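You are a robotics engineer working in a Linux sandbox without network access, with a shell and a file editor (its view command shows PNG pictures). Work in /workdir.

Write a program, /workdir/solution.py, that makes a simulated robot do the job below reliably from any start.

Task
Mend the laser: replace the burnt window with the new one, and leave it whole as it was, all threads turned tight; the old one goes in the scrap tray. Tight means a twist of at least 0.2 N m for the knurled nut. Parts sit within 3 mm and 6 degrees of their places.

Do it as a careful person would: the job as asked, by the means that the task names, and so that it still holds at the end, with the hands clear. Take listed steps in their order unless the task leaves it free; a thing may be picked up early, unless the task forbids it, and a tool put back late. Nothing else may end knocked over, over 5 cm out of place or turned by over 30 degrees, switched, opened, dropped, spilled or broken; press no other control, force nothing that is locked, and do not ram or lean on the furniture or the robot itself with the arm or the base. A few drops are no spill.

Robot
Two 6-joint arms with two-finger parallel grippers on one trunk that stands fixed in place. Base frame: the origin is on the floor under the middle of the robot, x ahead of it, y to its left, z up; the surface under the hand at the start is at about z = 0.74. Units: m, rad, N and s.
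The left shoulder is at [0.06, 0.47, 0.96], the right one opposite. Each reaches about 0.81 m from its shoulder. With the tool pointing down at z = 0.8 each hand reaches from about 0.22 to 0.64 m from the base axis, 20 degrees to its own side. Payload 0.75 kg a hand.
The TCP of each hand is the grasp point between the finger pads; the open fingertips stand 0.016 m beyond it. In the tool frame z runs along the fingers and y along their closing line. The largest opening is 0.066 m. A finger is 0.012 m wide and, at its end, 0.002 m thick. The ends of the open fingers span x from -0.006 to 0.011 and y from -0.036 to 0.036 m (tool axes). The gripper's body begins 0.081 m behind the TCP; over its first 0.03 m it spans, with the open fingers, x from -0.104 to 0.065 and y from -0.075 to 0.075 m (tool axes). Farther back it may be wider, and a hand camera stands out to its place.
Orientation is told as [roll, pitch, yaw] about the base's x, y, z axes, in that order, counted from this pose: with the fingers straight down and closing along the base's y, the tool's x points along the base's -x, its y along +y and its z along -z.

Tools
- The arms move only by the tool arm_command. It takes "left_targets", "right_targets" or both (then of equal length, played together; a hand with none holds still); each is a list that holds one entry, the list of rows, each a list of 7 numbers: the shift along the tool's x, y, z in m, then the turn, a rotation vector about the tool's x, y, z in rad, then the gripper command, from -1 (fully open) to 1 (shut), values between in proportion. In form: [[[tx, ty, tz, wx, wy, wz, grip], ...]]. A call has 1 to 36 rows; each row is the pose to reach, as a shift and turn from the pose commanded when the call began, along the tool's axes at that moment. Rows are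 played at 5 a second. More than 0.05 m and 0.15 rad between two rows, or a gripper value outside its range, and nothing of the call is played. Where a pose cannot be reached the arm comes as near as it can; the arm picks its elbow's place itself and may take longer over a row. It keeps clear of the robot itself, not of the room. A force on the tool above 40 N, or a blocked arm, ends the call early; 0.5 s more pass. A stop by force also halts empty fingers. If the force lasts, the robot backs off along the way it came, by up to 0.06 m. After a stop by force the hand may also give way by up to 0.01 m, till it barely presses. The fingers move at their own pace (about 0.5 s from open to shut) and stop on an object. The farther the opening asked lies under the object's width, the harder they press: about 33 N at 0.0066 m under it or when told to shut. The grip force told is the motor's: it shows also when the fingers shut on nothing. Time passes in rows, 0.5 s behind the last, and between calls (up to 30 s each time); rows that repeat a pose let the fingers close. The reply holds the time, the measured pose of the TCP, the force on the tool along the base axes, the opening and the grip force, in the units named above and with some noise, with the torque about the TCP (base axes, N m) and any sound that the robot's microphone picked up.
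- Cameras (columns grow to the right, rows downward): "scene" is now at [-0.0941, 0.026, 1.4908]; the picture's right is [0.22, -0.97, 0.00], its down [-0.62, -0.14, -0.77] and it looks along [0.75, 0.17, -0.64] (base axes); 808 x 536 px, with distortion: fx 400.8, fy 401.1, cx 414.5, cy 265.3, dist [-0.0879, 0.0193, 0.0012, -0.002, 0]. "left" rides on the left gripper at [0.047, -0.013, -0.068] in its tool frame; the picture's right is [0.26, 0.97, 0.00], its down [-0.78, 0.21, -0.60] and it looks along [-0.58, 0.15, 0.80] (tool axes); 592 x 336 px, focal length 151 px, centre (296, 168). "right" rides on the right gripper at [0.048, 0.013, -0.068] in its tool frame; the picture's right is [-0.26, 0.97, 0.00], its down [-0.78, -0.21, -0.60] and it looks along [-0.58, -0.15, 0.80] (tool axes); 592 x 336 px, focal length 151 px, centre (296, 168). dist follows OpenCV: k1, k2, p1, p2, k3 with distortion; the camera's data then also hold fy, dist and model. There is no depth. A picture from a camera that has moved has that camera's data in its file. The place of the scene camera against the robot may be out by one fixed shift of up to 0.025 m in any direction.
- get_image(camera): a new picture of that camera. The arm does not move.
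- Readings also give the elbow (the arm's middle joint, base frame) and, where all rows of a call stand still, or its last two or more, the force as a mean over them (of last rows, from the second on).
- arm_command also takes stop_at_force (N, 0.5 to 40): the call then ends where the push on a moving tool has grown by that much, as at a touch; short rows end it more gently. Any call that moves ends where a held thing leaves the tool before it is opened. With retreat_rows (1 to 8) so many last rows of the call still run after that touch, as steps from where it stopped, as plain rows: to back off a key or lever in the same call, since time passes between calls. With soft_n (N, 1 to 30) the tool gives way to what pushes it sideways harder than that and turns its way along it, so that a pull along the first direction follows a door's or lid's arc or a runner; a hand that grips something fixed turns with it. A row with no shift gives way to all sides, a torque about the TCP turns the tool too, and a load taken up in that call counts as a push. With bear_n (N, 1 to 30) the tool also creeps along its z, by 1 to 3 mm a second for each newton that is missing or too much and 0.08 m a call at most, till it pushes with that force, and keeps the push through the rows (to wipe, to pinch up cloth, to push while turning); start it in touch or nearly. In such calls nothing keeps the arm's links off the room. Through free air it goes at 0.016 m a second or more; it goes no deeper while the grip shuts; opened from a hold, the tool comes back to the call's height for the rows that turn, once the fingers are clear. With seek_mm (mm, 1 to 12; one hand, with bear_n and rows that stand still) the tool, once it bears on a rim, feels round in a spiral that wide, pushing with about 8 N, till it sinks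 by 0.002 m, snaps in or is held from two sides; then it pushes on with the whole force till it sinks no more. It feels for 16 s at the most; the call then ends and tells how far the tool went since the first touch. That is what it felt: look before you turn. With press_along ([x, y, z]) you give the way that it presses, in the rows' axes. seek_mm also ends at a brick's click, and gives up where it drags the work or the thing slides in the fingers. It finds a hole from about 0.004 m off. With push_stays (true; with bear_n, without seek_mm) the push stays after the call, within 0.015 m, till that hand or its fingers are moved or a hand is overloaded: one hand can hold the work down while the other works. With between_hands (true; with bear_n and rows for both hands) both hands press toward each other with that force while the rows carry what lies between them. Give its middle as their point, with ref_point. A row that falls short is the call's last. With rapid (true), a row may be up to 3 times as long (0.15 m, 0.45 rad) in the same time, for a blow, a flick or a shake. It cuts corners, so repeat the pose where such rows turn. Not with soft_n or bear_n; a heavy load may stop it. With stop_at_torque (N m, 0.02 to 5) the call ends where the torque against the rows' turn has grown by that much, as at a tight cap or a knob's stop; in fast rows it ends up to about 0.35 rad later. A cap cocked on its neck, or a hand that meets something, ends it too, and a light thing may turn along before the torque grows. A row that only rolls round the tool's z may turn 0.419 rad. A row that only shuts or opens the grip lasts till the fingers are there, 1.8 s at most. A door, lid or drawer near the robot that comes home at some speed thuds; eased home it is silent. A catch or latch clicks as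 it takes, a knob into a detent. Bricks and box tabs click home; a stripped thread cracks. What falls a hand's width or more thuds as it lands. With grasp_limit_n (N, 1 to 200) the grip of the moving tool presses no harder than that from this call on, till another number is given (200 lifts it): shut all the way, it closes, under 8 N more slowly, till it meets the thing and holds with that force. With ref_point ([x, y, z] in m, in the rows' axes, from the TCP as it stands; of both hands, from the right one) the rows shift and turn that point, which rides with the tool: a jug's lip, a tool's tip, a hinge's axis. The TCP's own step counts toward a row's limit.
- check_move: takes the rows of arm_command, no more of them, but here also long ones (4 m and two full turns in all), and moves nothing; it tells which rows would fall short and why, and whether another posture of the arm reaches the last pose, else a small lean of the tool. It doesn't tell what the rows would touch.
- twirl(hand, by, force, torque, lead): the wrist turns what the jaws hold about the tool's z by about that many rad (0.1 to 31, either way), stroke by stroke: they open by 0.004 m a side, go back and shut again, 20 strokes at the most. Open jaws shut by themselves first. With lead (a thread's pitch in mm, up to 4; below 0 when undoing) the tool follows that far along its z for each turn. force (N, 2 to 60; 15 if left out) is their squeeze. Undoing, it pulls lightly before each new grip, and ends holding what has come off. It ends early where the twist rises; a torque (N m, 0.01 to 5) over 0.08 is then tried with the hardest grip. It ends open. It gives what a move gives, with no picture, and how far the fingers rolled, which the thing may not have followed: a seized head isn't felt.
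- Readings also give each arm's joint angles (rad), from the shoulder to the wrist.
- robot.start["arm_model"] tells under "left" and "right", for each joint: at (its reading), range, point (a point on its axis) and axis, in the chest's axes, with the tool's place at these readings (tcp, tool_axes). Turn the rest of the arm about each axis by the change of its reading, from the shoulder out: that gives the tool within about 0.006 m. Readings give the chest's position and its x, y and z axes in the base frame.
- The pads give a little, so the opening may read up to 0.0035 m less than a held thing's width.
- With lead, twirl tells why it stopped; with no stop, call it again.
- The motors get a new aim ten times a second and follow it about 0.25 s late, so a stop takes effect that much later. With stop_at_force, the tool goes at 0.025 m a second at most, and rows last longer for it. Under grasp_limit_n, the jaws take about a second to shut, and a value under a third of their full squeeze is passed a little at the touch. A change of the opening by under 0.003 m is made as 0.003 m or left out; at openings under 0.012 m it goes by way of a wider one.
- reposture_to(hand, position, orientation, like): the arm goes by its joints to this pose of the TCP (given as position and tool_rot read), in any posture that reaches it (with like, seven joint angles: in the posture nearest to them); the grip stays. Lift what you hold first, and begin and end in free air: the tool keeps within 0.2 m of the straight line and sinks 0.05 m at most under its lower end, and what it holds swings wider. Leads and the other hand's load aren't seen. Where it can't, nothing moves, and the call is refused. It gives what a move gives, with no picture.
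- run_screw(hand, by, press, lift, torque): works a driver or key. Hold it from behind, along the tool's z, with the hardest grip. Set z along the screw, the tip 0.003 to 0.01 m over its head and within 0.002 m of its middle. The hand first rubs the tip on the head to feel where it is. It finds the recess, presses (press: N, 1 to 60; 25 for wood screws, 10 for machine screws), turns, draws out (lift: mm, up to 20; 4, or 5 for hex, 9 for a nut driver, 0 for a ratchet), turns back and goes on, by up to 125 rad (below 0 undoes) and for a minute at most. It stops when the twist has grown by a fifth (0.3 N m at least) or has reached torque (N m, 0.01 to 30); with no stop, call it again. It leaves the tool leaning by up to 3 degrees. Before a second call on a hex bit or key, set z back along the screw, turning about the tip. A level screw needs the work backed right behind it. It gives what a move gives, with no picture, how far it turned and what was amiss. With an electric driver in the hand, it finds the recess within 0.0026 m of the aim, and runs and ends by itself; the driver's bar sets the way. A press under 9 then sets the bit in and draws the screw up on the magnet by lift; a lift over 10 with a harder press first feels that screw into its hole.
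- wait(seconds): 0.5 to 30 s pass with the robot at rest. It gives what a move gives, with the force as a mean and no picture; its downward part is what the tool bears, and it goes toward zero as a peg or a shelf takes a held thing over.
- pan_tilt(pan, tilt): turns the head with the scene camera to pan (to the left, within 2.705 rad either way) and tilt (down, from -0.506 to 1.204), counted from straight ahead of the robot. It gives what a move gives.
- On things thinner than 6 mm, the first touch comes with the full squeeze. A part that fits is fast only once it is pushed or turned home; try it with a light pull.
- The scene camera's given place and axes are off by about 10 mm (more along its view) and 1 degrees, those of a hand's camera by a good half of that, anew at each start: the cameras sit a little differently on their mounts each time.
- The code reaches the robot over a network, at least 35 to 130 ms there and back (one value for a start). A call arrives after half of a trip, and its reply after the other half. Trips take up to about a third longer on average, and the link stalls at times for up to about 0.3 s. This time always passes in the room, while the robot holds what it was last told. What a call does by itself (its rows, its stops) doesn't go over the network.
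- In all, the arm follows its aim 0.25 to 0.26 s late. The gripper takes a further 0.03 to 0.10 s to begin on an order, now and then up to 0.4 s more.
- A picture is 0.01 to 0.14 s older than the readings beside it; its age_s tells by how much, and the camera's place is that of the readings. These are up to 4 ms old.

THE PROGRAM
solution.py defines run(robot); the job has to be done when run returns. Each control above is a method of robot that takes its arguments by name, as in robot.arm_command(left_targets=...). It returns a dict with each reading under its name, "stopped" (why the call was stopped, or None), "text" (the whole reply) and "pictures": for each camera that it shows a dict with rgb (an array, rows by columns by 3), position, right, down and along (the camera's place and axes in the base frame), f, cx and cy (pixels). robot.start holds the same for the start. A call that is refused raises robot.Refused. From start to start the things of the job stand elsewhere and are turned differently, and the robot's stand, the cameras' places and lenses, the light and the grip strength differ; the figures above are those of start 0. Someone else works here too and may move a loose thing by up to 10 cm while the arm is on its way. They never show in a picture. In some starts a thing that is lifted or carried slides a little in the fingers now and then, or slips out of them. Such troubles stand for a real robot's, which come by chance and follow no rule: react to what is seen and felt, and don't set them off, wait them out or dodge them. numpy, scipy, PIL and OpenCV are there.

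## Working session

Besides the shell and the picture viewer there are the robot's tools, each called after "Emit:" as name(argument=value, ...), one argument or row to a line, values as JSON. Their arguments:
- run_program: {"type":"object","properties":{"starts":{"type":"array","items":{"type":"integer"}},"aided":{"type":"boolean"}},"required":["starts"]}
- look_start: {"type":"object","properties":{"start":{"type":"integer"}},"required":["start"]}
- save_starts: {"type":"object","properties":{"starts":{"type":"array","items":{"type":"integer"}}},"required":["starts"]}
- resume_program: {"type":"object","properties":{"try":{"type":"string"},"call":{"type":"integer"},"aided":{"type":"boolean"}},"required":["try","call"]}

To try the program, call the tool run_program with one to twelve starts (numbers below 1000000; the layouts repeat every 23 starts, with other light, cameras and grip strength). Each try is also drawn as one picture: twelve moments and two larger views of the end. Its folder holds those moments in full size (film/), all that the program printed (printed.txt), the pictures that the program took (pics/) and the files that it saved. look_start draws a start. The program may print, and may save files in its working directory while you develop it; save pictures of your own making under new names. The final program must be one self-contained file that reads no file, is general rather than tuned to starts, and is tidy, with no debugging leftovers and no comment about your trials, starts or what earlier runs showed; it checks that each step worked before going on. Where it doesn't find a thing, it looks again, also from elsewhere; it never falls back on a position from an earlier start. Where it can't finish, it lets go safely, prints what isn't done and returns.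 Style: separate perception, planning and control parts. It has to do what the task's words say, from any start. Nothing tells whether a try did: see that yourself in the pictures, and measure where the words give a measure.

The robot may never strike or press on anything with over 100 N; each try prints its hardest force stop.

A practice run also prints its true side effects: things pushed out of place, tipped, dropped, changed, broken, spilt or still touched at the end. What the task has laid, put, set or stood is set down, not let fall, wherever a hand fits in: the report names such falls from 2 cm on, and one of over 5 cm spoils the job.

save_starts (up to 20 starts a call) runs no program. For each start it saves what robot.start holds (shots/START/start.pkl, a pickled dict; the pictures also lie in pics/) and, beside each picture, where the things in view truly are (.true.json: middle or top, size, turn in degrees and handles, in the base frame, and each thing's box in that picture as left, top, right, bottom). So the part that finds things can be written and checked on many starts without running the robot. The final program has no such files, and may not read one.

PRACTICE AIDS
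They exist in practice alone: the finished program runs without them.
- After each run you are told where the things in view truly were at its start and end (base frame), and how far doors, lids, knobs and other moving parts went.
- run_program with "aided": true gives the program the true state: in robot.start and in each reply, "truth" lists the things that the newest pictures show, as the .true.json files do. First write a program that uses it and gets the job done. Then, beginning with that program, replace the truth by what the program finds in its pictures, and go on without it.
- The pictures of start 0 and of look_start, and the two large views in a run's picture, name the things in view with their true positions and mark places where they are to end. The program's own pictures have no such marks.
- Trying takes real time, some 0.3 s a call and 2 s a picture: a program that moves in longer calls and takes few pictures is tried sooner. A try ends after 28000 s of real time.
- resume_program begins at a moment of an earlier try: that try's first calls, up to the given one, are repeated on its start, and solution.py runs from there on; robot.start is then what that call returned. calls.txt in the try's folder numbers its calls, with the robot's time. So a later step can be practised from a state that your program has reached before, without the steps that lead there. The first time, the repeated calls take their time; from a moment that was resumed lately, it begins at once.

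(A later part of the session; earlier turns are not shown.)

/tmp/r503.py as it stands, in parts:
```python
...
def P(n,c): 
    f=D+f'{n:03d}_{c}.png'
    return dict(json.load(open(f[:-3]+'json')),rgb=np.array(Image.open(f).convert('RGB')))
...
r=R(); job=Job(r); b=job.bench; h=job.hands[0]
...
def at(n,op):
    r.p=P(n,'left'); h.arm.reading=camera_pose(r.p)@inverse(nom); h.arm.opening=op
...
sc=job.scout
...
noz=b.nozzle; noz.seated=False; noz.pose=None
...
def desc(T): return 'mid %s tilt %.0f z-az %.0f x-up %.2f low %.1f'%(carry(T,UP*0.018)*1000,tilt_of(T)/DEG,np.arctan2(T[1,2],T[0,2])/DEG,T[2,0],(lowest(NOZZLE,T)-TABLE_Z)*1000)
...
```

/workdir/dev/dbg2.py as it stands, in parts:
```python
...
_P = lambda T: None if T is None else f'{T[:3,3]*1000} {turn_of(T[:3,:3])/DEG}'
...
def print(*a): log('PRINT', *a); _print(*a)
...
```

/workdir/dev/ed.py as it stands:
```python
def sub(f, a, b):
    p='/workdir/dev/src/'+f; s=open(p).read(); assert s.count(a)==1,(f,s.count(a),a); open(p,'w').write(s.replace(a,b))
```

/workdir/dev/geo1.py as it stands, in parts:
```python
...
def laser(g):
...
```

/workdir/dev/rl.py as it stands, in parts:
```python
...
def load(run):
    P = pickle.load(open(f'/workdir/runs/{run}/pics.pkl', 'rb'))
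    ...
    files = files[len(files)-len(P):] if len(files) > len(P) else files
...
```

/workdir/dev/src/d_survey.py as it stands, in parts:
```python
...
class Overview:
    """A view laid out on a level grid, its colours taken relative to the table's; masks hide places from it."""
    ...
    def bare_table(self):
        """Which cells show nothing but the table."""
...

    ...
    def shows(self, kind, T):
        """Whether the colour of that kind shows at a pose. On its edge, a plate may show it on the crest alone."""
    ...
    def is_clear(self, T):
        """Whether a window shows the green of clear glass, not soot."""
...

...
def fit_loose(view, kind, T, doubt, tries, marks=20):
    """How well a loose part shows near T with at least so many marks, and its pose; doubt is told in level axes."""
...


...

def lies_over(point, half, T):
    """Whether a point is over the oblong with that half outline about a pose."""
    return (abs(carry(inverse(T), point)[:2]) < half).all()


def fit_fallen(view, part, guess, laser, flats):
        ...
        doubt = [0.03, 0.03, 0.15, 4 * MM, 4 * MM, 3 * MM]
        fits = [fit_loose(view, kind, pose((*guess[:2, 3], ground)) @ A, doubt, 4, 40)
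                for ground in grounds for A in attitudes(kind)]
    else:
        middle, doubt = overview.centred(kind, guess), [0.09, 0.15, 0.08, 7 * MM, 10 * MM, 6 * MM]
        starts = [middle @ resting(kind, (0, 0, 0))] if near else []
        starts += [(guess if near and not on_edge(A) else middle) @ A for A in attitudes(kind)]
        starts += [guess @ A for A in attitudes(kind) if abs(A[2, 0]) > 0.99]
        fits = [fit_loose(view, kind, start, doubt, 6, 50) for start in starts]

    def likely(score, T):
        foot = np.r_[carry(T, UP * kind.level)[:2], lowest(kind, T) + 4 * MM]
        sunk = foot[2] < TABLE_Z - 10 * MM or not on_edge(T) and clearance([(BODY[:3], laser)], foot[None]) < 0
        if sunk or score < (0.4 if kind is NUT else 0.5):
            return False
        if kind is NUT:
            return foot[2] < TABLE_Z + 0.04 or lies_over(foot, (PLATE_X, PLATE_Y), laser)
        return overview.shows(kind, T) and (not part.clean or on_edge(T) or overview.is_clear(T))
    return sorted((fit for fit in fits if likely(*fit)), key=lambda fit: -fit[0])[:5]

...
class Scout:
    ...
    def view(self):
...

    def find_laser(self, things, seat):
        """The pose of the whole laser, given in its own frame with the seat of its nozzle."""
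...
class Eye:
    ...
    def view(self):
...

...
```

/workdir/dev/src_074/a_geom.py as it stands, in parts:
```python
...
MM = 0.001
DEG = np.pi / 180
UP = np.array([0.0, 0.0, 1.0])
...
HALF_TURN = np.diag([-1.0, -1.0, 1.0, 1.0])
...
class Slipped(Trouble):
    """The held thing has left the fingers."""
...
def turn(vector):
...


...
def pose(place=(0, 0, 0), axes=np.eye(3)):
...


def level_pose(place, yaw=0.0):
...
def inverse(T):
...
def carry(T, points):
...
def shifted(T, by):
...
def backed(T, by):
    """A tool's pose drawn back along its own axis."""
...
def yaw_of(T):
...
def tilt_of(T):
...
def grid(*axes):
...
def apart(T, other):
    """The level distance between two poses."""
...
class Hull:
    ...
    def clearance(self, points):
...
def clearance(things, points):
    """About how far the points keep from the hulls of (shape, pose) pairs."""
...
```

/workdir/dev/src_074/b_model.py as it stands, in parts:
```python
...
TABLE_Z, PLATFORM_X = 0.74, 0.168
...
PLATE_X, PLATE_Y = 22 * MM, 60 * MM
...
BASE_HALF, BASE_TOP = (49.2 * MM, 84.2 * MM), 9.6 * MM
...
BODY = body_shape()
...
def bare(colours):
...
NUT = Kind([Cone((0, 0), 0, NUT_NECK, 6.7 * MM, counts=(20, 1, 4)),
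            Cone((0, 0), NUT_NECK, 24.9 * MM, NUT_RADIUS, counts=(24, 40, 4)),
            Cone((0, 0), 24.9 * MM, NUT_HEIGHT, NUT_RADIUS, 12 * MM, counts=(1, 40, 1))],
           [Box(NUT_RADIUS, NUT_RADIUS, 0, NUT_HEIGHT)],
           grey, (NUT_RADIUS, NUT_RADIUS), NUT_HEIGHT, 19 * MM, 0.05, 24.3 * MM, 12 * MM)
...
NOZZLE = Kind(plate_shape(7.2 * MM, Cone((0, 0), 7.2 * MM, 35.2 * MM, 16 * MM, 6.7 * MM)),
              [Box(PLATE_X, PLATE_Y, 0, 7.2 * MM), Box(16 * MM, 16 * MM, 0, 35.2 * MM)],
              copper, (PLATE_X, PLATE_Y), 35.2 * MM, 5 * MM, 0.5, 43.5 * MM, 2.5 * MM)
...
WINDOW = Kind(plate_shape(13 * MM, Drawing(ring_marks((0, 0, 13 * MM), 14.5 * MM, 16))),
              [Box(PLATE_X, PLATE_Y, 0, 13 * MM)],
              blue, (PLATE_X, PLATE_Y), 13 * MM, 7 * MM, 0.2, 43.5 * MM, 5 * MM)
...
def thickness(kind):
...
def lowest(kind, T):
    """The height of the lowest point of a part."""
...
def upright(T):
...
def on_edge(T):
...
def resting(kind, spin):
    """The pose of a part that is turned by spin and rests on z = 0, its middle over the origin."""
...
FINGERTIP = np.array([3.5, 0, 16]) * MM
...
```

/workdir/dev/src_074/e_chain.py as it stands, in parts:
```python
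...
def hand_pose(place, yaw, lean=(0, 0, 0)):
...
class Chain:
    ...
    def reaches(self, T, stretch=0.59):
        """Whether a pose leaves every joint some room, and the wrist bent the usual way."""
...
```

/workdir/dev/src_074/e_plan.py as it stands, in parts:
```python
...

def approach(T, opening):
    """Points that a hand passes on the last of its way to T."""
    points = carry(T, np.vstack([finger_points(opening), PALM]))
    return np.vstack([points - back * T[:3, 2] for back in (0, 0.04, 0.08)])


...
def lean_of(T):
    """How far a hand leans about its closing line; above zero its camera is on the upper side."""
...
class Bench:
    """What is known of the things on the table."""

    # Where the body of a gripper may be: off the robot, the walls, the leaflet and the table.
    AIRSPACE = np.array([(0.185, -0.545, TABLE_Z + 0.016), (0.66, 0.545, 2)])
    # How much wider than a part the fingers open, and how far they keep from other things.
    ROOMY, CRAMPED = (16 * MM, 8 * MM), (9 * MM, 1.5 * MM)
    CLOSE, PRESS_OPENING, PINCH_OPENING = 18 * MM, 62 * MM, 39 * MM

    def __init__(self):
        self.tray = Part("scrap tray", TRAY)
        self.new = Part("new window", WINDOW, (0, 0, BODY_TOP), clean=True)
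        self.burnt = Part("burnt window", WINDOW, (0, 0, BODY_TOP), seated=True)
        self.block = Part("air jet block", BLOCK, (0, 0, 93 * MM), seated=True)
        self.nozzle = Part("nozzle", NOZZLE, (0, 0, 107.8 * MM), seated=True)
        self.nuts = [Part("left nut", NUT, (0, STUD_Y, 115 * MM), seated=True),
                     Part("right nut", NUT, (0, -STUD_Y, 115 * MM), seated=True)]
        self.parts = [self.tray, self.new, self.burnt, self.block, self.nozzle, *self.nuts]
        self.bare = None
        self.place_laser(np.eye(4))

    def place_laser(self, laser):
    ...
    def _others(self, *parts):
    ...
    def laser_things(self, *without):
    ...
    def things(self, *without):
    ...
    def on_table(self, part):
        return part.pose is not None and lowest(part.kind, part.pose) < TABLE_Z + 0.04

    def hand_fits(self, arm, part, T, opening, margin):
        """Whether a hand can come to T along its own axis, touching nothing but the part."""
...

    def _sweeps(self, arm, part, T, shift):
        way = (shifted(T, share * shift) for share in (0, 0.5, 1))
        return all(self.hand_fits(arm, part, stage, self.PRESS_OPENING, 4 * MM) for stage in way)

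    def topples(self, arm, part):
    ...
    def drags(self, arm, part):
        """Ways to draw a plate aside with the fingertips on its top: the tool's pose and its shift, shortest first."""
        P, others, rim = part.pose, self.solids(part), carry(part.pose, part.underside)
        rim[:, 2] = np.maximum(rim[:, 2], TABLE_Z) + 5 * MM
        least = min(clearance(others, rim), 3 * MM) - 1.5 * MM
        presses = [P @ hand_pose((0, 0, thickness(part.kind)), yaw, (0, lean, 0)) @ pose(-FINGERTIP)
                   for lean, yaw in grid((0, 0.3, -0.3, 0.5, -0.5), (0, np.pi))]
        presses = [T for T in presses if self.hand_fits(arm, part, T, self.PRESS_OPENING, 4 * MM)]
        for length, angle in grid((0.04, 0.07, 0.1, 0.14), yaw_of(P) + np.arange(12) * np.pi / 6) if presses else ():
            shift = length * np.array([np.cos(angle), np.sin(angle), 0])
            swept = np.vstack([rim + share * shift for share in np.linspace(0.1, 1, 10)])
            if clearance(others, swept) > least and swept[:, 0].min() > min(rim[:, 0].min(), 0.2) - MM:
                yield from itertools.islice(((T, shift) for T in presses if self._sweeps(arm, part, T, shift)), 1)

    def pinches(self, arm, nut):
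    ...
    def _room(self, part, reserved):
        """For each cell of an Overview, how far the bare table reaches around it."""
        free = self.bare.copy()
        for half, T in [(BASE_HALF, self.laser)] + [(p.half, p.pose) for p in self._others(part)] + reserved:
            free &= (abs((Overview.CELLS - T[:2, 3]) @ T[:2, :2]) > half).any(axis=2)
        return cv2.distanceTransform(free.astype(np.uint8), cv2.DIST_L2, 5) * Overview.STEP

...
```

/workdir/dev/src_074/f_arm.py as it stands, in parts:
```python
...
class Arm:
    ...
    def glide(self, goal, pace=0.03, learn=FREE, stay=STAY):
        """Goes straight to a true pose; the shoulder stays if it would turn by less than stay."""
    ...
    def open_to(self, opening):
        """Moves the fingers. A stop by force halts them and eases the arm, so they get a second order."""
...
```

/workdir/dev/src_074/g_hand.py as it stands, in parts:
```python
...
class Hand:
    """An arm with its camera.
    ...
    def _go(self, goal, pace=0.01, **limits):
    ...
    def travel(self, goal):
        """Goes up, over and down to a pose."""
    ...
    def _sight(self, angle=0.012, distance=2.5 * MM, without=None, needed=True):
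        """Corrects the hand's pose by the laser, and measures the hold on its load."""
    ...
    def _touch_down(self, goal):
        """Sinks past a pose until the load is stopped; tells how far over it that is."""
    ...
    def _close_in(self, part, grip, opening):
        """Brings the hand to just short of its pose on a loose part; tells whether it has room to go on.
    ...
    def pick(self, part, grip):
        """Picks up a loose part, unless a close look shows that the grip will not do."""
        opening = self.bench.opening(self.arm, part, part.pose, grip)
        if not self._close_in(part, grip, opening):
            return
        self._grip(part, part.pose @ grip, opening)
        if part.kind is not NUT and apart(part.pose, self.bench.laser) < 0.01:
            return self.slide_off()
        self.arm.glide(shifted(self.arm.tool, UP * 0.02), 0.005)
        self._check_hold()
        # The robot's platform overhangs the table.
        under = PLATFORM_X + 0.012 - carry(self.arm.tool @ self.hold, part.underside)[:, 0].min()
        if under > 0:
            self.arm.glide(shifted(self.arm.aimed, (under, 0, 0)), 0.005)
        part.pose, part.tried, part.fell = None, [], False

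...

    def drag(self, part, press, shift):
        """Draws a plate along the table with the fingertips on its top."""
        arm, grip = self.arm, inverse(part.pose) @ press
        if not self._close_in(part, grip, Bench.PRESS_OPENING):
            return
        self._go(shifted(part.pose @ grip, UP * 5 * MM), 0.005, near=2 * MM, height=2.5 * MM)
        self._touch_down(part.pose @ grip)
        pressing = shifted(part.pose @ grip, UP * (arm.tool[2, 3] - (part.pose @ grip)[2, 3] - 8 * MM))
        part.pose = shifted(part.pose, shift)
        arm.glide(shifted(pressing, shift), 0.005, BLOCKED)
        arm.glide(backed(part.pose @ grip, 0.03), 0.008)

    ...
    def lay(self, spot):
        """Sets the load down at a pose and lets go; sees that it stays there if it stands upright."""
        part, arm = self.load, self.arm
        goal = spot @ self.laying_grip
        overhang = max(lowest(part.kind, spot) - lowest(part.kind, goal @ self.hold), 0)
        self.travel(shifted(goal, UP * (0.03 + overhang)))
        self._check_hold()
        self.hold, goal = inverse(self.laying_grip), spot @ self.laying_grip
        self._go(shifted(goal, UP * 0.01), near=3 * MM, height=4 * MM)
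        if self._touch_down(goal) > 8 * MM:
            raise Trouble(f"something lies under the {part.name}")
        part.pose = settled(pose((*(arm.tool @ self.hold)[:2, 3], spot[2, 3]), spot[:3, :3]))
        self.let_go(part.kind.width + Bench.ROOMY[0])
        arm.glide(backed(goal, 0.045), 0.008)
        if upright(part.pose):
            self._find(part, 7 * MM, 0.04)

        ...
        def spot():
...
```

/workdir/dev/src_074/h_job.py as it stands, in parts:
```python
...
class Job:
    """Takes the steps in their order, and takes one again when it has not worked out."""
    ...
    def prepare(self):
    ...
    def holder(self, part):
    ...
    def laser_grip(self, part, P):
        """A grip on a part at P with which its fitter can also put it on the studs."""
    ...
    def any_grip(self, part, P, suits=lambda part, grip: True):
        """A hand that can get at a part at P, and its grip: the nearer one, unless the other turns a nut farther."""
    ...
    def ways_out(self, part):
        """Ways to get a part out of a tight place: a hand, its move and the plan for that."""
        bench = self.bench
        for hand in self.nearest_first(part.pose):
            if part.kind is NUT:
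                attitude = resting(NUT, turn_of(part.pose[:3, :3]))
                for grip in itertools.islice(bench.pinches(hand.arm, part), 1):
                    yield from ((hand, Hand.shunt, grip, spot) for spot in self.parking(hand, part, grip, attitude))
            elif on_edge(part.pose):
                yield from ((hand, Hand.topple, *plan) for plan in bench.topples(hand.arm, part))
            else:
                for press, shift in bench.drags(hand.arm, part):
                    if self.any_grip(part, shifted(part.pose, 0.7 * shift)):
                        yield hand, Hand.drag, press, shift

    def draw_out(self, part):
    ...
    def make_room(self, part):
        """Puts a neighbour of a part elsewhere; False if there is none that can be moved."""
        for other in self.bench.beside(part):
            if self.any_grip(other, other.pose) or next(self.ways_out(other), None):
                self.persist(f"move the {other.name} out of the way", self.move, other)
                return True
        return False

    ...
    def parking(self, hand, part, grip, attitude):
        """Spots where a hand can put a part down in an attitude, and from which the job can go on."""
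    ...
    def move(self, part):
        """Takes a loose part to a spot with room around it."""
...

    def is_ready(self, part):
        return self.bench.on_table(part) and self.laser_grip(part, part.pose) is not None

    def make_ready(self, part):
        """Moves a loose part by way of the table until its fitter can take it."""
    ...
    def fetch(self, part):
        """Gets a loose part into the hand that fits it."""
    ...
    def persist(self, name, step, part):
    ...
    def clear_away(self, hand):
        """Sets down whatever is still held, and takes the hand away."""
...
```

```bash
cd /workdir; cat > /tmp/r503b.py <<'E'
__name__='x'
exec(open('/tmp/r503.py').read())
def leanings(kind, laser):
    feet = [(yaw, 0, PLATE_Y) for yaw in (0, np.pi)] + [(-np.pi / 2, x, PLATE_X) for x in (-0.04, 0, 0.04)]
    return [laser @ level_pose((0, 0, 0), yaw) @ pose((x, -y - 0.035, 0)) @ resting(kind, (1.1, 0, 0)) for yaw, x, y in feet]
best=(0,None)
r.p=P(275,'scene'); v=sc.view(); v.screens+=b.things(noz)
for n in (275,279,282,287,297,303,310,415):
    t0=time.time()
    if n!=275: at(n,0.0661); v=h._sight(0.01,6*MM,needed=False); v.screens+=b.things(noz)
    fits=sorted([fit_loose(v,NOZZLE,S,[0.12,0.08,0.15,8*MM,12*MM,3*MM],10,50) for S in leanings(NOZZLE,b.laser)],key=lambda f:-f[0])
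    print(n,'%.1fs'%(time.time()-t0),[('%.2f'%s,desc(T),Overview(v).shows(NOZZLE,T)) for s,T in fits[:2]])
    best=max(best,fits[0],key=lambda f:f[0])
noz.pose=best[1]
ch=job.any_grip(noz,noz.pose); print(ch and (ch[0].arm.side, lean_of(ch[1]), carry(ch[1],FINGERTIP)*1000, lean_of(noz.pose@ch[1])))
E
time python3 /tmp/r503b.py
```

```text
[0, 35, 53, 58] True
True [-0.18  1.47 -2.65] [ 1.66 -0.91  0.08]
True [-0.22  1.43 -2.61] [ 1.68 -0.92  0.09]
True [-0.16  1.37 -2.67] [ 1.7  -0.9   0.06]
275 1.1s [('0.69', 'mid [378.8   66.92 801.6 ] tilt 64 z-az -176 x-up 0.06 low -1.3', True), ('0.60', 'mid [440.87  40.94 796.51] tilt 84 z-az -81 x-up -0.01 low -5.1', False)]
279 1.2s [('0.81', 'mid [375.57  65.86 802.93] tilt 65 z-az -167 x-up 0.01 low 0.8', True), ('0.54', 'mid [378.18 109.28 800.14] tilt 70 z-az 153 x-up -0.01 low -2.6', True)]
282 1.2s [('0.75', 'mid [376.33  65.88 802.21] tilt 65 z-az -166 x-up -0.00 low 0.1', True), ('0.46', 'mid [396.38 132.37 795.45] tilt 84 z-az 169 x-up -0.18 low -9.0', False)]
287 1.1s [('0.85', 'mid [375.26  65.84 801.33] tilt 65 z-az -167 x-up 0.01 low -0.7', True), ('0.52', 'mid [395.46 127.88 798.36] tilt 73 z-az -179 x-up -0.04 low -5.2', False)]
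297 1.1s [('0.77', 'mid [376.22  65.98 800.28] tilt 66 z-az -167 x-up 0.00 low -1.9', True), ('0.50', 'mid [394.51 130.1  798.56] tilt 75 z-az 166 x-up 0.03 low -4.7', False)]
303 1.0s [('0.74', 'mid [375.94  66.04 802.94] tilt 66 z-az -168 x-up 0.01 low 0.6', True), ('0.42', 'mid [391.18 134.55 794.66] tilt 73 z-az 179 x-up 0.00 low -8.0', False)]
310 0.9s [('0.83', 'mid [376.34  63.64 803.29] tilt 64 z-az -168 x-up 0.02 low 0.9', True), ('0.68', 'mid [368.13 111.98 800.61] tilt 68 z-az 167 x-up 0.03 low -2.4', False)]
415 0.9s [('0.77', 'mid [377.49  66.84 803.92] tilt 66 z-az -166 x-up 0.00 low 1.8', True), ('0.43', 'mid [418.17 129.75 802.54] tilt 61 z-az -171 x-up 0.04 low 0.6', False)]
('left', np.float64(0.25), array([0. , 0. , 2.5]), np.float64(-0.8775381087357457))
real	0m14.370s
user	0m16.410s
sys	0m0.296s
```

```bash
cd /workdir; cat > /tmp/e3.py <<'E'
exec(open('/workdir/dev/ed.py').read())
# E: plates that lean on the laser
sub('d_survey.py','''def lies_over(point, half, T):''','''def leanings(kind, laser):
    """Poses of a plate that stands on its end and leans on the laser."""
    sides = [(yaw, 0, PLATE_Y) for yaw in (0, np.pi)] + [(-np.pi / 2, x, PLATE_X) for x in (-0.04, 0, 0.04)]
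    return [laser @ pose(axes=turn(UP * yaw)) @ pose((x, -y - 0.035, 0)) @ resting(kind, (1.1, 0, 0))
            for yaw, x, y in sides]


def lies_over(point, half, T):''')
sub('d_survey.py','''        fits = [fit_loose(view, kind, start, doubt, 6, 50) for start in starts]
''','''        fits = [fit_loose(view, kind, start, doubt, 6, 50) for start in starts]
        fits += [fit_loose(view, kind, start, [0.12, 0.08, 0.15, 8 * MM, 12 * MM, 3 * MM], 10, 50)
                 for start in leanings(kind, laser) if apart(start, guess) < 0.08]
''')
sub('d_survey.py','''        sunk = foot[2] < TABLE_Z - 10 * MM or not on_edge(T) and clearance([(BODY[:3], laser)], foot[None]) < 0
''','''        stands = kind is not NUT and tilt_of(T) > 0.9
        sunk = foot[2] < TABLE_Z - 10 * MM or not stands and clearance([(BODY[:3], laser)], foot[None]) < 0
''')
sub('d_survey.py','''(not part.clean or on_edge(T) or overview.is_clear(T))''','''(not part.clean or stands or overview.is_clear(T))''')
sub('e_plan.py','''        return part.pose is not None and lowest(part.kind, part.pose) < TABLE_Z + 0.04
''','''        return part.pose is not None and upright(part.pose) and lowest(part.kind, part.pose) < TABLE_Z + 0.04
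''')
# D: drawing a plate by one end
sub('e_plan.py','''def approach(T, opening):''','''def plate_presses(kind):
    """The tool's poses and openings with its fingertips on a plate: on both halves, or else together on one."""
    astride = [(0, lean, yaw, Bench.PRESS_OPENING) for lean, yaw in grid((0, 0.3, -0.3, 0.5, -0.5), (0, np.pi))]
    together = grid((-0.038, 0.038), (0.3, -0.3, 0.55, -0.55), np.arange(12) * np.pi / 6, [16 * MM])
    for ways in (astride, together):
        yield [(hand_pose((0, along, thickness(kind)), yaw, (0, lean, 0)) @ pose(-FINGERTIP), opening)
               for along, lean, yaw, opening in ways]


def approach(T, opening):''')
sub('e_plan.py','''    def _sweeps(self, arm, part, T, shift):
        way = (shifted(T, share * shift) for share in (0, 0.5, 1))
        return all(self.hand_fits(arm, part, stage, self.PRESS_OPENING, 4 * MM) for stage in way)
''','''    def _sweeps(self, arm, part, T, shift, opening=PRESS_OPENING):
        return all(self.hand_fits(arm, part, shifted(T, share * shift), opening, 4 * MM) for share in (0, 0.5, 1))
''')
sub('e_plan.py','''        """Ways to draw a plate aside with the fingertips on its top: the tool's pose and its shift, shortest first."""
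''','''        """Ways to draw a plate aside with the fingertips on its top: the tool's pose, its shift and its opening."""
''')
sub('e_plan.py','''        presses = [P @ hand_pose((0, 0, thickness(part.kind)), yaw, (0, lean, 0)) @ pose(-FINGERTIP)
                   for lean, yaw in grid((0, 0.3, -0.3, 0.5, -0.5), (0, np.pi))]
        presses = [T for T in presses if self.hand_fits(arm, part, T, self.PRESS_OPENING, 4 * MM)]
        for length, angle in grid((0.04, 0.07, 0.1, 0.14), yaw_of(P) + np.arange(12) * np.pi / 6) if presses else ():
            shift = length * np.array([np.cos(angle), np.sin(angle), 0])
            swept = np.vstack([rim + share * shift for share in np.linspace(0.1, 1, 10)])
            if clearance(others, swept) > least and swept[:, 0].min() > min(rim[:, 0].min(), 0.2) - MM:
                yield from itertools.islice(((T, shift) for T in presses if self._sweeps(arm, part, T, shift)), 1)
''','''        shifts = []
        for length, angle in grid((0.04, 0.07, 0.1, 0.14), yaw_of(P) + np.arange(12) * np.pi / 6):
            shift = length * np.array([np.cos(angle), np.sin(angle), 0])
            swept = np.vstack([rim + share * shift for share in np.linspace(0.1, 1, 10)])
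            if clearance(others, swept) > least and swept[:, 0].min() > min(rim[:, 0].min(), 0.2) - MM:
                shifts.append(shift)
        for presses in plate_presses(part.kind):
            presses = [(P @ G, opening) for G, opening in presses if self.hand_fits(arm, part, P @ G, opening, 4 * MM)]
            for shift in shifts:
                yield from itertools.islice(((T, shift, opening) for T, opening in presses
                                             if self._sweeps(arm, part, T, shift, opening)), 1)
''')
sub('h_job.py','''                for press, shift in bench.drags(hand.arm, part):
                    if self.any_grip(part, shifted(part.pose, 0.7 * shift)):
                        yield hand, Hand.drag, press, shift
''','''                for press, shift, opening in bench.drags(hand.arm, part):
                    if self.any_grip(part, shifted(part.pose, 0.7 * shift)):
                        yield hand, Hand.drag, press, shift, opening
''')
sub('g_hand.py','''    def drag(self, part, press, shift):''','''    def drag(self, part, press, shift, opening):''')
sub('g_hand.py','''        if not self._close_in(part, grip, Bench.PRESS_OPENING):
            return
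        self._go(shifted(part.pose @ grip, UP * 5 * MM)''','''        if not self._close_in(part, grip, opening):
            return
        self._go(shifted(part.pose @ grip, UP * 5 * MM)''')
# C: a neighbour goes to its fitter's side
sub('h_job.py','''                self.persist(f"move the {other.name} out of the way", self.move, other)
''','''                self.persist(f"move the {other.name} out of the way", self.set_aside, other)
''')
sub('h_job.py','''    def is_ready(self, part):''','''    def set_aside(self, part):
        """Moves a part, if possible by its fitter, who needs no spot between the arms for it."""
        if self.is_ready(part):
            self.fetch(part)
        self.move(part)

    def is_ready(self, part):''')
# B: spots where laying down was blocked
sub('g_hand.py','''        if self._touch_down(goal) > 8 * MM:
''','''        if self._touch_down(goal) > 8 * MM:
            self.bench.obstructed.append((part.half + 0.02, level_pose(spot[:3, 3], yaw_of(spot))))
''')
sub('e_plan.py','''        self.bare = None
''','''        self.bare, self.obstructed = None, []
''')
sub('e_plan.py','''        free = self.bare.copy()
        for half, T in [(BASE_HALF, self.laser)] + [(p.half, p.pose) for p in self._others(part)] + reserved:
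''','''        free, covered = self.bare.copy(), [(BASE_HALF, self.laser)] + [(p.half, p.pose) for p in self._others(part)]
        for half, T in covered + self.obstructed + reserved:
''')
sub('e_plan.py','''    """What is known of the things on the table."""
''','''    """What is known of the things on the table.

    bare tells which cells of an Overview showed the table, and obstructed holds
    the places where a part could not be set down, each by half its outline and its pose.
    """
''')
E
python3 /tmp/e3.py; grep -n "on_table" dev/src/*.py; time python3 /tmp/r503.py; cat > /tmp/t495.py <<'E'
exec(open('/workdir/dev/rl.py').read())
import time
start=pickle.load(open('/workdir/shots/495/start.pkl','rb'))
D='/workdir/runs/075_start495/pics/'
def P(n,c): 
    f=D+f'{n:03d}_{c}.png'
    return dict(json.load(open(f[:-3]+'json')),rgb=np.array(Image.open(f).convert('RGB')))
class R:
    start=start; Refused=KeyError
    def get_image(s,camera): return dict(pictures={camera:s.p})
    def pan_tilt(s,**k): pass
r=R(); job=Job(r); b=job.bench; sc=job.scout
r.p=P(8,'scene'); L=sc.find_laser(b.laser_things(), b.nozzle.seat)
b.place_laser(pose((0.443,0.01,0.74))); sc.error=b.laser@inverse(L)@sc.error
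r.p=P(388,'scene'); b.bare=Overview(sc.view()).bare_table()
for n_,p in zip(b.nuts,((0.382,0.127),(0.431,-0.137))): n_.seated=False; n_.pose=pose((*p,0.74))
b.new.pose=level_pose((0.311,-0.028,0.74),0); b.tray.pose=pose((0.448,0.28,0.74))
b.nozzle.seated=False; b.nozzle.pose=pose((0.331,0.316,0.74))
b.block.seated=False; b.block.pose=level_pose((0.188,-0.019,0.74),-34*DEG)
def show(part):
    t0=time.time(); print('grip',job.any_grip(part,part.pose) is not None, '%.1fs'%(time.time()-t0))
    w=next(job.ways_out(part),None)
    print('way',w and (w[0].arm.side,w[1].__name__,'tip',carry(w[2],FINGERTIP)*1000,'axis',w[2][:3,2],'lean %.2f'%lean_of(w[2]),'shift',w[3]*1000,w[4:]),'%.1fs'%(time.time()-t0))
show(b.block)
print(job.is_ready(b.new)); h=job.hands[0]; g=job.laser_grip(b.new,b.new.pose)
print('left parks window at',[s[:3,3] for s in itertools.islice(job.parking(h,b.new,g,np.eye(4)),1)])
b.new.pose=pose((0.3,-0.3,0.74)); show(b.block)
for x,y,yaw in ((0.19,0.1,45),(0.185,0.2,70),(0.2,-0.1,90),(0.18,0.0,0),(0.19,-0.15,20),(0.215,0.536,20),(0.22,0.3,-60)):
    b.block.pose=level_pose((x,y,0.74),yaw*DEG); print((x,y,yaw)); show(b.block)
E
time python3 /tmp/t495.py
```

```text
dev/src/e_plan.py:236:    def on_table(self, part):
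dev/src/h_job.py:231:        return self.bench.on_table(part) and self.laser_grip(part, part.pose) is not None
[0, 35, 53, 58] True
True [-0.18  1.47 -2.65] [ 1.66 -0.91  0.08]
True [-0.22  1.43 -2.61] [ 1.68 -0.92  0.09]
True [-0.16  1.37 -2.67] [ 1.7  -0.9   0.06]
suspect [399.  99. 740.] -35.0 0.0
suspect [423.   72.  847.8] -85.0 0.0
suspect [351.   63.  847.8] -80.0 0.0
suspect [339.  63. 866.] -80.0 0.0
suspect [366.  36. 740.] -9.999999999999998 0.0
suspect [ 537. -135.  866.] 0.0 0.0
suspect [ 558.  -138.   847.8] 0.0 0.0
guess [399.  99. 740.]
279 3.7s [('0.81', 'mid [375.57  65.86 802.93] tilt 65 z-az -167 x-up 0.01 low 0.8'), ('0.54', 'mid [378.18 109.28 800.14] tilt 70 z-az 153 x-up -0.01 low -2.6')]
282 3.9s [('0.75', 'mid [376.33  65.88 802.21] tilt 65 z-az -166 x-up -0.00 low 0.1'), ('0.52', 'mid [389.94 118.21 767.56] tilt 82 z-az 131 x-up 0.99 low 0.3')]
287 3.7s [('0.85', 'mid [375.26  65.84 801.33] tilt 65 z-az -167 x-up 0.01 low -0.7'), ('0.56', 'mid [383.95  94.85 760.59] tilt 87 z-az 131 x-up 1.00 low -2.9')]
guess [399.  99. 740.]
297 3.8s [('0.77', 'mid [376.22  65.98 800.28] tilt 66 z-az -167 x-up 0.00 low -1.9')]
303 3.9s [('0.74', 'mid [375.94  66.04 802.94] tilt 66 z-az -168 x-up 0.01 low 0.6')]
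310 3.5s [('0.83', 'mid [376.34  63.64 803.29] tilt 64 z-az -168 x-up 0.02 low 0.9'), ('0.65', 'mid [362.12 123.58 761.12] tilt 67 z-az 167 x-up 0.92 low -11.4')]
415 3.6s [('0.77', 'mid [377.49  66.84 803.92] tilt 66 z-az -166 x-up 0.00 low 1.8')]
grip False 0.0s
way ('left', 'drag', 'tip', array([209.25,  12.5 , 754.8 ]), 'axis', array([-0.43,  0.29, -0.85]), 'lean 0.55', 'shift', array([35.95, 17.53,  0.  ]), (np.float64(0.016),)) 0.2s
True
left parks window at [array([0.3 , 0.15, 0.74])]
grip False 0.0s
way ('left', 'drag', 'tip', array([209.25,  12.5 , 754.8 ]), 'axis', array([-0.43,  0.29, -0.85]), 'lean 0.55', 'shift', array([35.95, 17.53,  0.  ]), (np.float64(0.016),)) 0.2s
(0.19, 0.1, 45)
grip True 0.0s
way ('left', 'drag', 'tip', array([216.87,  73.13, 754.8 ]), 'axis', array([-0.37, -0.37, -0.85]), 'lean -0.00', 'shift', array([28.28, 28.28,  0.  ]), (np.float64(0.016),)) 0.1s
(0.185, 0.2, 70)
grip True 0.0s
way None 0.1s
(0.2, -0.1, 90)
grip True 0.0s
way None 0.1s
(0.18, 0.0, 0)
grip False 0.0s
way None 0.1s
(0.19, -0.15, 20)
grip False 0.0s
way ('right', 'drag', 'tip', array([ 203.  , -185.71,  754.8 ]), 'axis', array([-0.49, -0.18, -0.85]), 'lean 0.55', 'shift', array([65.78, 23.94,  0.  ]), (np.float64(0.016),)) 0.5s
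(0.215, 0.536, 20)
grip False 0.0s
way None 0.1s
(0.22, 0.3, -60)
grip True 0.0s
way ('left', 'drag', 'tip', array([252.91, 319.  , 754.8 ]), 'axis', array([-0.15,  0.26, -0.96]), 'lean 0.30', 'shift', array([-0., 40.,  0.]), (np.float64(0.016),)) 0.2s
real	0m32.810s
user	0m36.212s
sys	0m0.294s

real	0m3.308s
user	0m3.661s
sys	0m0.097s
```

```bash
cd /workdir; cat dev/dbg3.py; echo ------; cat dev/dbg8.py; echo ------; cat dev/dbg.py dev/dbg2.py; cat dev/mk.sh
```

```text
# practice only: lets go of the load now and then, to exercise the recovery
DROP = dict(rng=np.random.default_rng(), left=3, rate=0.005, kinds=None)
_plain_play = Arm._play
def _dropping(self, orders, grips, **o):
    hand = next(h for h in JOB[0].hands if h.arm is self); rng = DROP['rng']
    if hand.load and DROP['left'] and min(grips) > 0.9 and len(orders) > 5 and not o and (not DROP['kinds'] or hand.load.name.split()[-1] in DROP['kinds']) \
            and rng.random() < DROP['rate'] * len(orders) and (orders[0] - orders[-1])[:ROLL].any():
        k = int(rng.integers(0, len(orders) - 3))
        P = self.as_true(self.chain.tool(orders[k] - self.sag)[0]) @ hand.hold
        if P[2, 3] > TABLE_Z + 0.03:
            DROP['left'] -= 1
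            log(f'-- DROP {hand.load.name} at {P[:3,3]*1000}')
            with suppress(Trouble): _plain_play(self, orders[:k + 3], [1.0] * k + [grip_for(hand.load.kind.width + 0.004)] * 3)
            self.order = self.order; self.aim = self.angles
            with suppress(Trouble): _plain_play(self, [self.order] * 2, [1.0] * 2)
            if self.opening < 0.005: raise Slipped('dropped for practice')
            raise Blocked('dropped for practice, caught')
    return _plain_play(self, orders, grips, **o)
Arm._play = _dropping
------
DROP.update(kinds=['nozzle', 'block', 'window'], left=2, rate=0.004)
------
import pickle, time
np.set_printoptions(precision=1, suppress=True, linewidth=220)
LOGF = open('log.txt', 'w')
def log(*a):
    LOGF.write(' '.join(str(x) for x in a)+'\n'); LOGF.flush()
PICS = []
class Spy:
    def __init__(s, robot):
        s._r = robot; s.start = robot.start; s.Refused = robot.Refused; s.n = 0; s.last = robot.start; s.truth = robot.start.get('truth')
    def __getattr__(s, name):
        f = getattr(s._r, name)
        def call(**k):
            s.n += 1
            try: r = f(**k)
            except Exception as e:
                log(f'#{s.n} {name} REFUSED', e); raise
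            if r.get('truth'): s.truth = r['truth']
            if name == 'get_image':
                log(f'#{s.n} image', k['camera'])
                PICS.append(dict(n=s.n, cam=k['camera'], pic={a: b for a, b in r['pictures'][k['camera']].items() if a != 'rgb'}, read={a: b for a, b in s.last.items() if a not in ('pictures', 'text', 'truth')}, truth=r.get('truth')))
                pickle.dump(PICS, open('pics.pkl', 'wb'))
                return r
            if 'left_position' not in r:
                log(f'#{s.n} {name}', r['text'][:300]); return r
            s.last = r
            side = k.get('hand') or ('right' if 'right_targets' in k else 'left')
            o = {a: b for a, b in k.items() if not a.endswith('targets') and a != 'hand'}
            rows = k.get(side + '_targets')
            mv = '' if not rows else f'{len(rows[0])}r {np.array(rows[0][-1][:3])*1000} g{rows[0][-1][6]:.2f}'
            extra = [l for l in r['text'].split('\n') if l and not l.startswith(('time_s', 'left_', 'right_', 'chest', 'head', 'left joints', 'right joints', 'stopped', 'stops so far'))]
            g = lambda n: np.array(r[f'{side}_{n}'])
            log(f"#{s.n} t{r['time_s']:.0f} {name[:3]} {side[0]} {mv} {o or ''} p{g('position')*1000} r{np.degrees(g('tool_rot'))} F{g('wrist_force')} T{(g('wrist_torque')*100).round()} w{g('width')*1000:.1f} gf{g('gripper_force')}", r['stopped'] or '', extra or '')
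            return r
        return call

def _wrap(cls, name, show):
    f = getattr(cls, name)
    def g(self, *a, **k):
        n = SPY[0].n
        try: r = f(self, *a, **k)
        except Trouble as e:
            if not getattr(e, 'told', 0): e.told = 1; log(f'!! TROUBLE in {name}: {e}')
            raise
        try: s = show(self, r, SPY[0].n-n, *a, **k)
        except Exception as e: s = f'SHOWFAIL {name} {e}'
        if s: log(s)
        return r
    setattr(cls, name, g)
SPY = []
def _tr(part=None):
    return [(t['name'][:4], (np.array(t['centre'])*1000).round().tolist(), t['yaw'], t['tilt']) for t in SPY[0].truth or [] if 'centre' in t and (part is None or t['name'].split()[-1] == part.name.split()[-1])]
_P = lambda T: None if T is None else f'{T[:3,3]*1000} {turn_of(T[:3,:3])/DEG}'
_wrap(Fit, '__init__', lambda s, r, n, *a, **k: f'   fit {s.score:.2f} {s.count} ' + ((lambda C: f'{turn_of(C[:3,:3])/DEG} {C[:3,3]*1000}')(inverse(s.pivot) @ s.motion @ s.pivot) if s.count else ''))
_wrap(Eye, 'sight', lambda s, r, n, *a, **k: f'  sight {r} twist {turn_of(s.arm.twist)/DEG} offset {s.arm.offset*1000}')
_wrap(Arm, 'settle', lambda s, r, n, g, *a, **k: f'  settle {r} {n} {gap(s.tool, g)[0]*1000} {gap(s.tool, g)[1]/DEG} st {s.chain.stretch(s.reading):.3f}')
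_wrap(Hand, '_check_hold', lambda s, r, n, *a: f'  held {_P(s.arm.tool @ s.hold)} in {s.hold[:3,3]*1000} {_tr(s.load)}')
_wrap(Hand, '_sight', lambda s, r, n, *a, **k: s.load and f'  toseat {gap(s.bench.seat(s.load), s.arm.tool @ s.hold)[0]*1000} tilt {tilt_of(s.arm.tool @ s.hold)/DEG:.1f}')
_follow = follow
def follow(view, part, *a):
    r = _follow(view, part, *a)
    if part.kind is TRAY: log(f'  tray {r} {_P(part.pose)}')
    return r
_wrap(Hand, '_find', lambda s, r, n, p, *a: f'  found {_P(p.pose)} {_tr(p)}')
_wrap(Hand, '_touch_down', lambda s, r, n, *a: f'  touch {r*1000:.1f} {n}')
_wrap(Hand, '_comes_free', lambda s, r, n, *a: f'  free {r} {n}')
_wrap(Hand, '_twist_home', lambda s, r, n, *a: f'  twist {r > 0.3} {n} {s.arm.twisting:.2f}')
_wrap(Hand, '_grip', lambda s, r, n, p, g, o: f'  grip {s.arm.opening*1000:.1f} {gap(s.arm.tool, g)[0]*1000} {n}')
_wrap(Hand, 'sees_seated', lambda s, r, n, *a: f'  seated {r}')
_wrap(Job, 'inspect', lambda s, r, n, p, g: f"= inspect {_P(g)} -> {r[0]:.2f} {_P(r[1])} {_tr(p)}")
_wrap(Job, 'search', lambda s, r, n, p, *a: f'= search {p.name} {_P(p.pose)} {_tr(p)}')
for _n in 'calibrate get_bearings topple drag shunt pick lay lay_in_tray lift_off put_on unscrew start_nut tighten'.split():
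    _wrap(Hand, _n, lambda s, r, n, *a, _n=_n: f'= {_n} {s.arm.side} done in {n}')
FITS = []
_NAMES = {id(v): k for k, v in dict(BODY=BODY, NUT=NUT.shape, NOZZLE=NOZZLE.shape, BLOCK=BLOCK.shape, WINDOW=WINDOW.shape, TRAY=TRAY.shape, STUD_END=STUD_END, FALLEN_NUT=FALLEN_NUT).items()}
def _raw(things): return [(_NAMES.get(id(sh)) or [(s.corners, s.planes) for s in sh if hasattr(s, 'planes')], T) for sh, T in things]
def _keep(s, r, n, *a, **k):
    if s.things:
        FITS.append(dict(n=SPY[0].n, camera=s.view.camera, screens=_raw(s.view.screens), things=_raw(s.things), pivot=s.pivot, doubt=s.doubt, tries=a[4] if len(a) > 4 else 4, score=s.score, motion=s.motion))
        pickle.dump(FITS, open('fits.pkl', 'wb'))
_wrap(Fit, '__init__', _keep)
def _dump(job, failed=False):
    b = job.bench
    state = dict(studs=[h.error_at_studs for h in job.hands], without=[p.without and job.steps[0][2] is p and cv2.imencode('.jpg', p.without.rgb, [cv2.IMWRITE_JPEG_QUALITY, 93])[1].tobytes() for p in b.parts], failed=failed, loads=[(h.load and b.parts.index(h.load), h.hold) for h in job.hands], steps=len(job.steps), laser=b.laser, bare=np.packbits(b.bare), error=job.scout.error, parts=[(p.pose, p.seated, p.half_turns) for p in b.parts],
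                 hands=[(h.eye.mount, {k: getattr(h.arm, k) for k in 'twist offset order aim sag play grip mass'.split()}) for h in job.hands])
    import zlib, base64
    open(f'state{len(job.steps):02d}_{SPY[0].n}.py', 'w').write('STATE=' + repr(base64.b64encode(zlib.compress(pickle.dumps(state)))) + '\n')
def _restore(job):
    import zlib, base64
    s = pickle.loads(zlib.decompress(base64.b64decode(STATE))); b = job.bench
    b.laser = s['laser']; b.bare = np.unpackbits(s['bare'])[:190*420].reshape(190, 420).astype(bool); job.scout.error = s['error']
    for p, v in zip(b.parts, s['parts']): p.pose, p.seated, p.half_turns = v
    for h, (m, d) in zip(job.hands, s['hands']): h.eye.mount = m; h.arm.__dict__.update(d); h.error_at_studs = s.get('studs', [0, 0])[h.sign < 0] or (h.arm.twist, h.arm.offset)
    job.steps[:] = job.steps[-s['steps']:]
    for h, (i, hold) in zip(job.hands, s.get('loads', ())): h.load, h.hold = i and b.parts[i], hold
    for p, w in zip(b.parts, s.get('without', ())):
        if w: v = job.scout.view(); p.without = View(dict(rgb=cv2.imdecode(np.frombuffer(w, np.uint8), 1), f=v.focal[0], fy=v.focal[1], cx=v.centre[0]+.5, cy=v.centre[1]+.5, dist=v.warp), v.camera)
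    if s.get('failed'):
        name, step, part = job.steps[0]; first = [1]
        def again(part):
            if first: first.pop(); raise Trouble('resumed')
            return step(part)
        job.steps[0] = (name, again, part)
_recover = Job.recover
def _r2(job, part):
    h = job.hands[0]
    with suppress(Trouble): h.arm._play([h.arm.order], [h.arm.grip])
    _dump(job, True); log(f'-- RECOVER state{len(job.steps):02d}_{SPY[0].n}')
    return _recover(job, part)
Job.recover = _r2
JOB = []
_persist = Job.persist
def _p2(job, name, step, part):
    h = job.hands[0]; h.arm._play([h.arm.order], [h.arm.grip])
    _dump(job); log(f'== STEP {job.steps[0][0]} t={SPY[0].last["time_s"]:.0f} real={time.time()-T0:.0f}')
    return _persist(job, name, step, part)
Job.persist = _p2
T0 = time.time()
if 'STATE' in globals(): Job.prepare = _restore
_print = print
def print(*a): log('PRINT', *a); _print(*a)
def run(robot):
    SPY.append(Spy(robot))
    JOB.append(Job(SPY[0]))
    try: (MAIN if 'MAIN' in globals() else Job.run)(JOB[0])
    except Exception:
        import traceback; t = traceback.format_exc(); log(t); _print('CRASH', t[-300:])
    log(f'== END real={time.time()-T0:.0f}')
#!/bin/bash
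# usage: mk.sh [extra files...]  -> solution.py
cd /workdir; cat dev/src/*.py "$@" > solution.py; python3 -m py_compile solution.py
```

```bash
cd /workdir; cat > /tmp/e4.py <<'E'
exec(open('/workdir/dev/ed.py').read())
sub('e_plan.py','''    astride = [(0, lean, yaw, Bench.PRESS_OPENING) for lean, yaw in grid((0, 0.3, -0.3, 0.5, -0.5), (0, np.pi))]
    together = grid((-0.038, 0.038), (0.3, -0.3, 0.55, -0.55), np.arange(12) * np.pi / 6, [16 * MM])
    for ways in (astride, together):
        yield [(hand_pose((0, along, thickness(kind)), yaw, (0, lean, 0)) @ pose(-FINGERTIP), opening)
               for along, lean, yaw, opening in ways]
''','''    astride = grid([0], [0], (0, 0.3, -0.3, 0.5, -0.5), (0, np.pi), [Bench.PRESS_OPENING])
    together = grid((0, 0.013, -0.013), (-0.038, 0.038), (0.3, 0.55, -0.3, -0.55), np.arange(12) * np.pi / 6, [16 * MM])
    for ways in (astride, together):
        yield [(hand_pose((x, y, thickness(kind)), yaw, (0, lean, 0)) @ pose(-FINGERTIP), opening)
               for x, y, lean, yaw, opening in ways]
''')
E
python3 /tmp/e4.py; python3 /tmp/t495.py | grep -v "^grip"; cat > dev/dbg9.py <<'E'
# practice only: puts the new window in awkward places, to exercise the recovery
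def MAIN(job):
    b = job.bench; rng = np.random.default_rng(); part = b.new
    job.prepare()
    scenario = rng.choice(['lean', 'platform', 'rim'], p=[0.38, 0.42, 0.2]); print('scenario', scenario)
    def put(hand, P, out):
        grip = inverse(hand.hold)
        opts = [Q @ grip for Q in (P, P @ HALF_TURN)]
        goal = min([T for T in opts if hand.arm.reaches(T, stretch=0.6)] or opts, key=lambda T: T[2, 2])
        hand.travel(shifted(goal, out + UP * 0.02)); hand._go(shifted(goal, out + UP * 0.004), near=2 * MM, height=2 * MM)
        hand._go(shifted(goal, UP * 0.002), 0.004, near=2 * MM, height=2 * MM)
        hand.arm.open_to(0.06); hand.arm.glide(backed(goal, 0.05), 0.008)
    def stage(part):
        hand = job.fetch(part)
        if scenario == 'lean':
            P = b.laser @ pose(axes=turn(-UP * np.pi / 2)) @ pose((rng.uniform(-0.035, 0.035), -0.06, 0)) @ resting(WINDOW, (1.17, 0, 0))
            put(hand, P, np.array([-0.015, 0, 0]))
        elif scenario == 'rim':
            P = level_pose(b.tray.pose[:3, 3] * (1, 1, 0) + (-0.098, -0.02, TABLE_Z), -np.pi / 2) @ resting(WINDOW, (0.3, 0, 0))
            put(hand, P, UP * 0.005)
        else:
            yaw = rng.choice([-1, 1]) * rng.uniform(25, 42) * DEG
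            d = np.array([abs(np.sin(yaw)), -np.sign(yaw) * np.cos(yaw), 0]); target = np.array([0.187, 0.13, TABLE_Z])
            hand.lay(level_pose(target + 0.11 * d, yaw))
            shift = target - part.pose[:3, 3]; shift[2] = 0
            for G, opening in list(plate_presses(WINDOW))[1]:
                T = part.pose @ G
                if b._sweeps(hand.arm, part, T, shift, opening):
                    hand.drag(part, T, shift, opening); break
            else: print('no staging press')
    first = [1]
    def step(part):
        if first:
            stage(part); first.pop()
            raise Slipped('staged')
        print('believed', _P(part.pose), 'grip' , job.holder(part) is None and job.any_grip(part, part.pose) is not None)
        job.move(part) if scenario == 'rim' else None
        job.make_ready(part)
    try:
        job.persist('stage', step, part); print('recovered', _P(part.pose))
    except Trouble as e: print('FAILED', e)
    for hand in job.hands: job.clear_away(hand)
E
dev/mk.sh dev/dbg.py dev/dbg2.py dev/dbg9.py; awk 'length>120' dev/src/*.py
```

```text
way ('left', 'drag', 'tip', array([209.25,  12.5 , 754.8 ]), 'axis', array([-0.43,  0.29, -0.85]), 'lean 0.55', 'shift', array([35.95, 17.53,  0.  ]), (np.float64(0.016),)) 0.3s
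True
left parks window at [array([0.3 , 0.15, 0.74])]
way ('left', 'drag', 'tip', array([209.25,  12.5 , 754.8 ]), 'axis', array([-0.43,  0.29, -0.85]), 'lean 0.55', 'shift', array([35.95, 17.53,  0.  ]), (np.float64(0.016),)) 0.3s
(0.19, 0.1, 45)
way ('left', 'drag', 'tip', array([216.87,  73.13, 754.8 ]), 'axis', array([-0.37, -0.37, -0.85]), 'lean -0.00', 'shift', array([28.28, 28.28,  0.  ]), (np.float64(0.016),)) 0.2s
(0.185, 0.2, 70)
way None 0.1s
(0.2, -0.1, 90)
way None 0.1s
(0.18, 0.0, 0)
way ('right', 'drag', 'tip', array([193. , -38. , 754.8]), 'axis', array([-0.52,  0.  , -0.85]), 'lean 0.49', 'shift', array([121.24, -70.  ,   0.  ]), (np.float64(0.016),)) 3.9s
(0.19, -0.15, 20)
way ('right', 'drag', 'tip', array([ 203.  , -185.71,  754.8 ]), 'axis', array([-0.49, -0.18, -0.85]), 'lean 0.55', 'shift', array([65.78, 23.94,  0.  ]), (np.float64(0.016),)) 0.6s
(0.215, 0.536, 20)
way None 0.1s
(0.22, 0.3, -60)
way ('left', 'drag', 'tip', array([252.91, 319.  , 754.8 ]), 'axis', array([-0.15,  0.26, -0.96]), 'lean 0.30', 'shift', array([-0., 40.,  0.]), (np.float64(0.016),)) 0.4s
```

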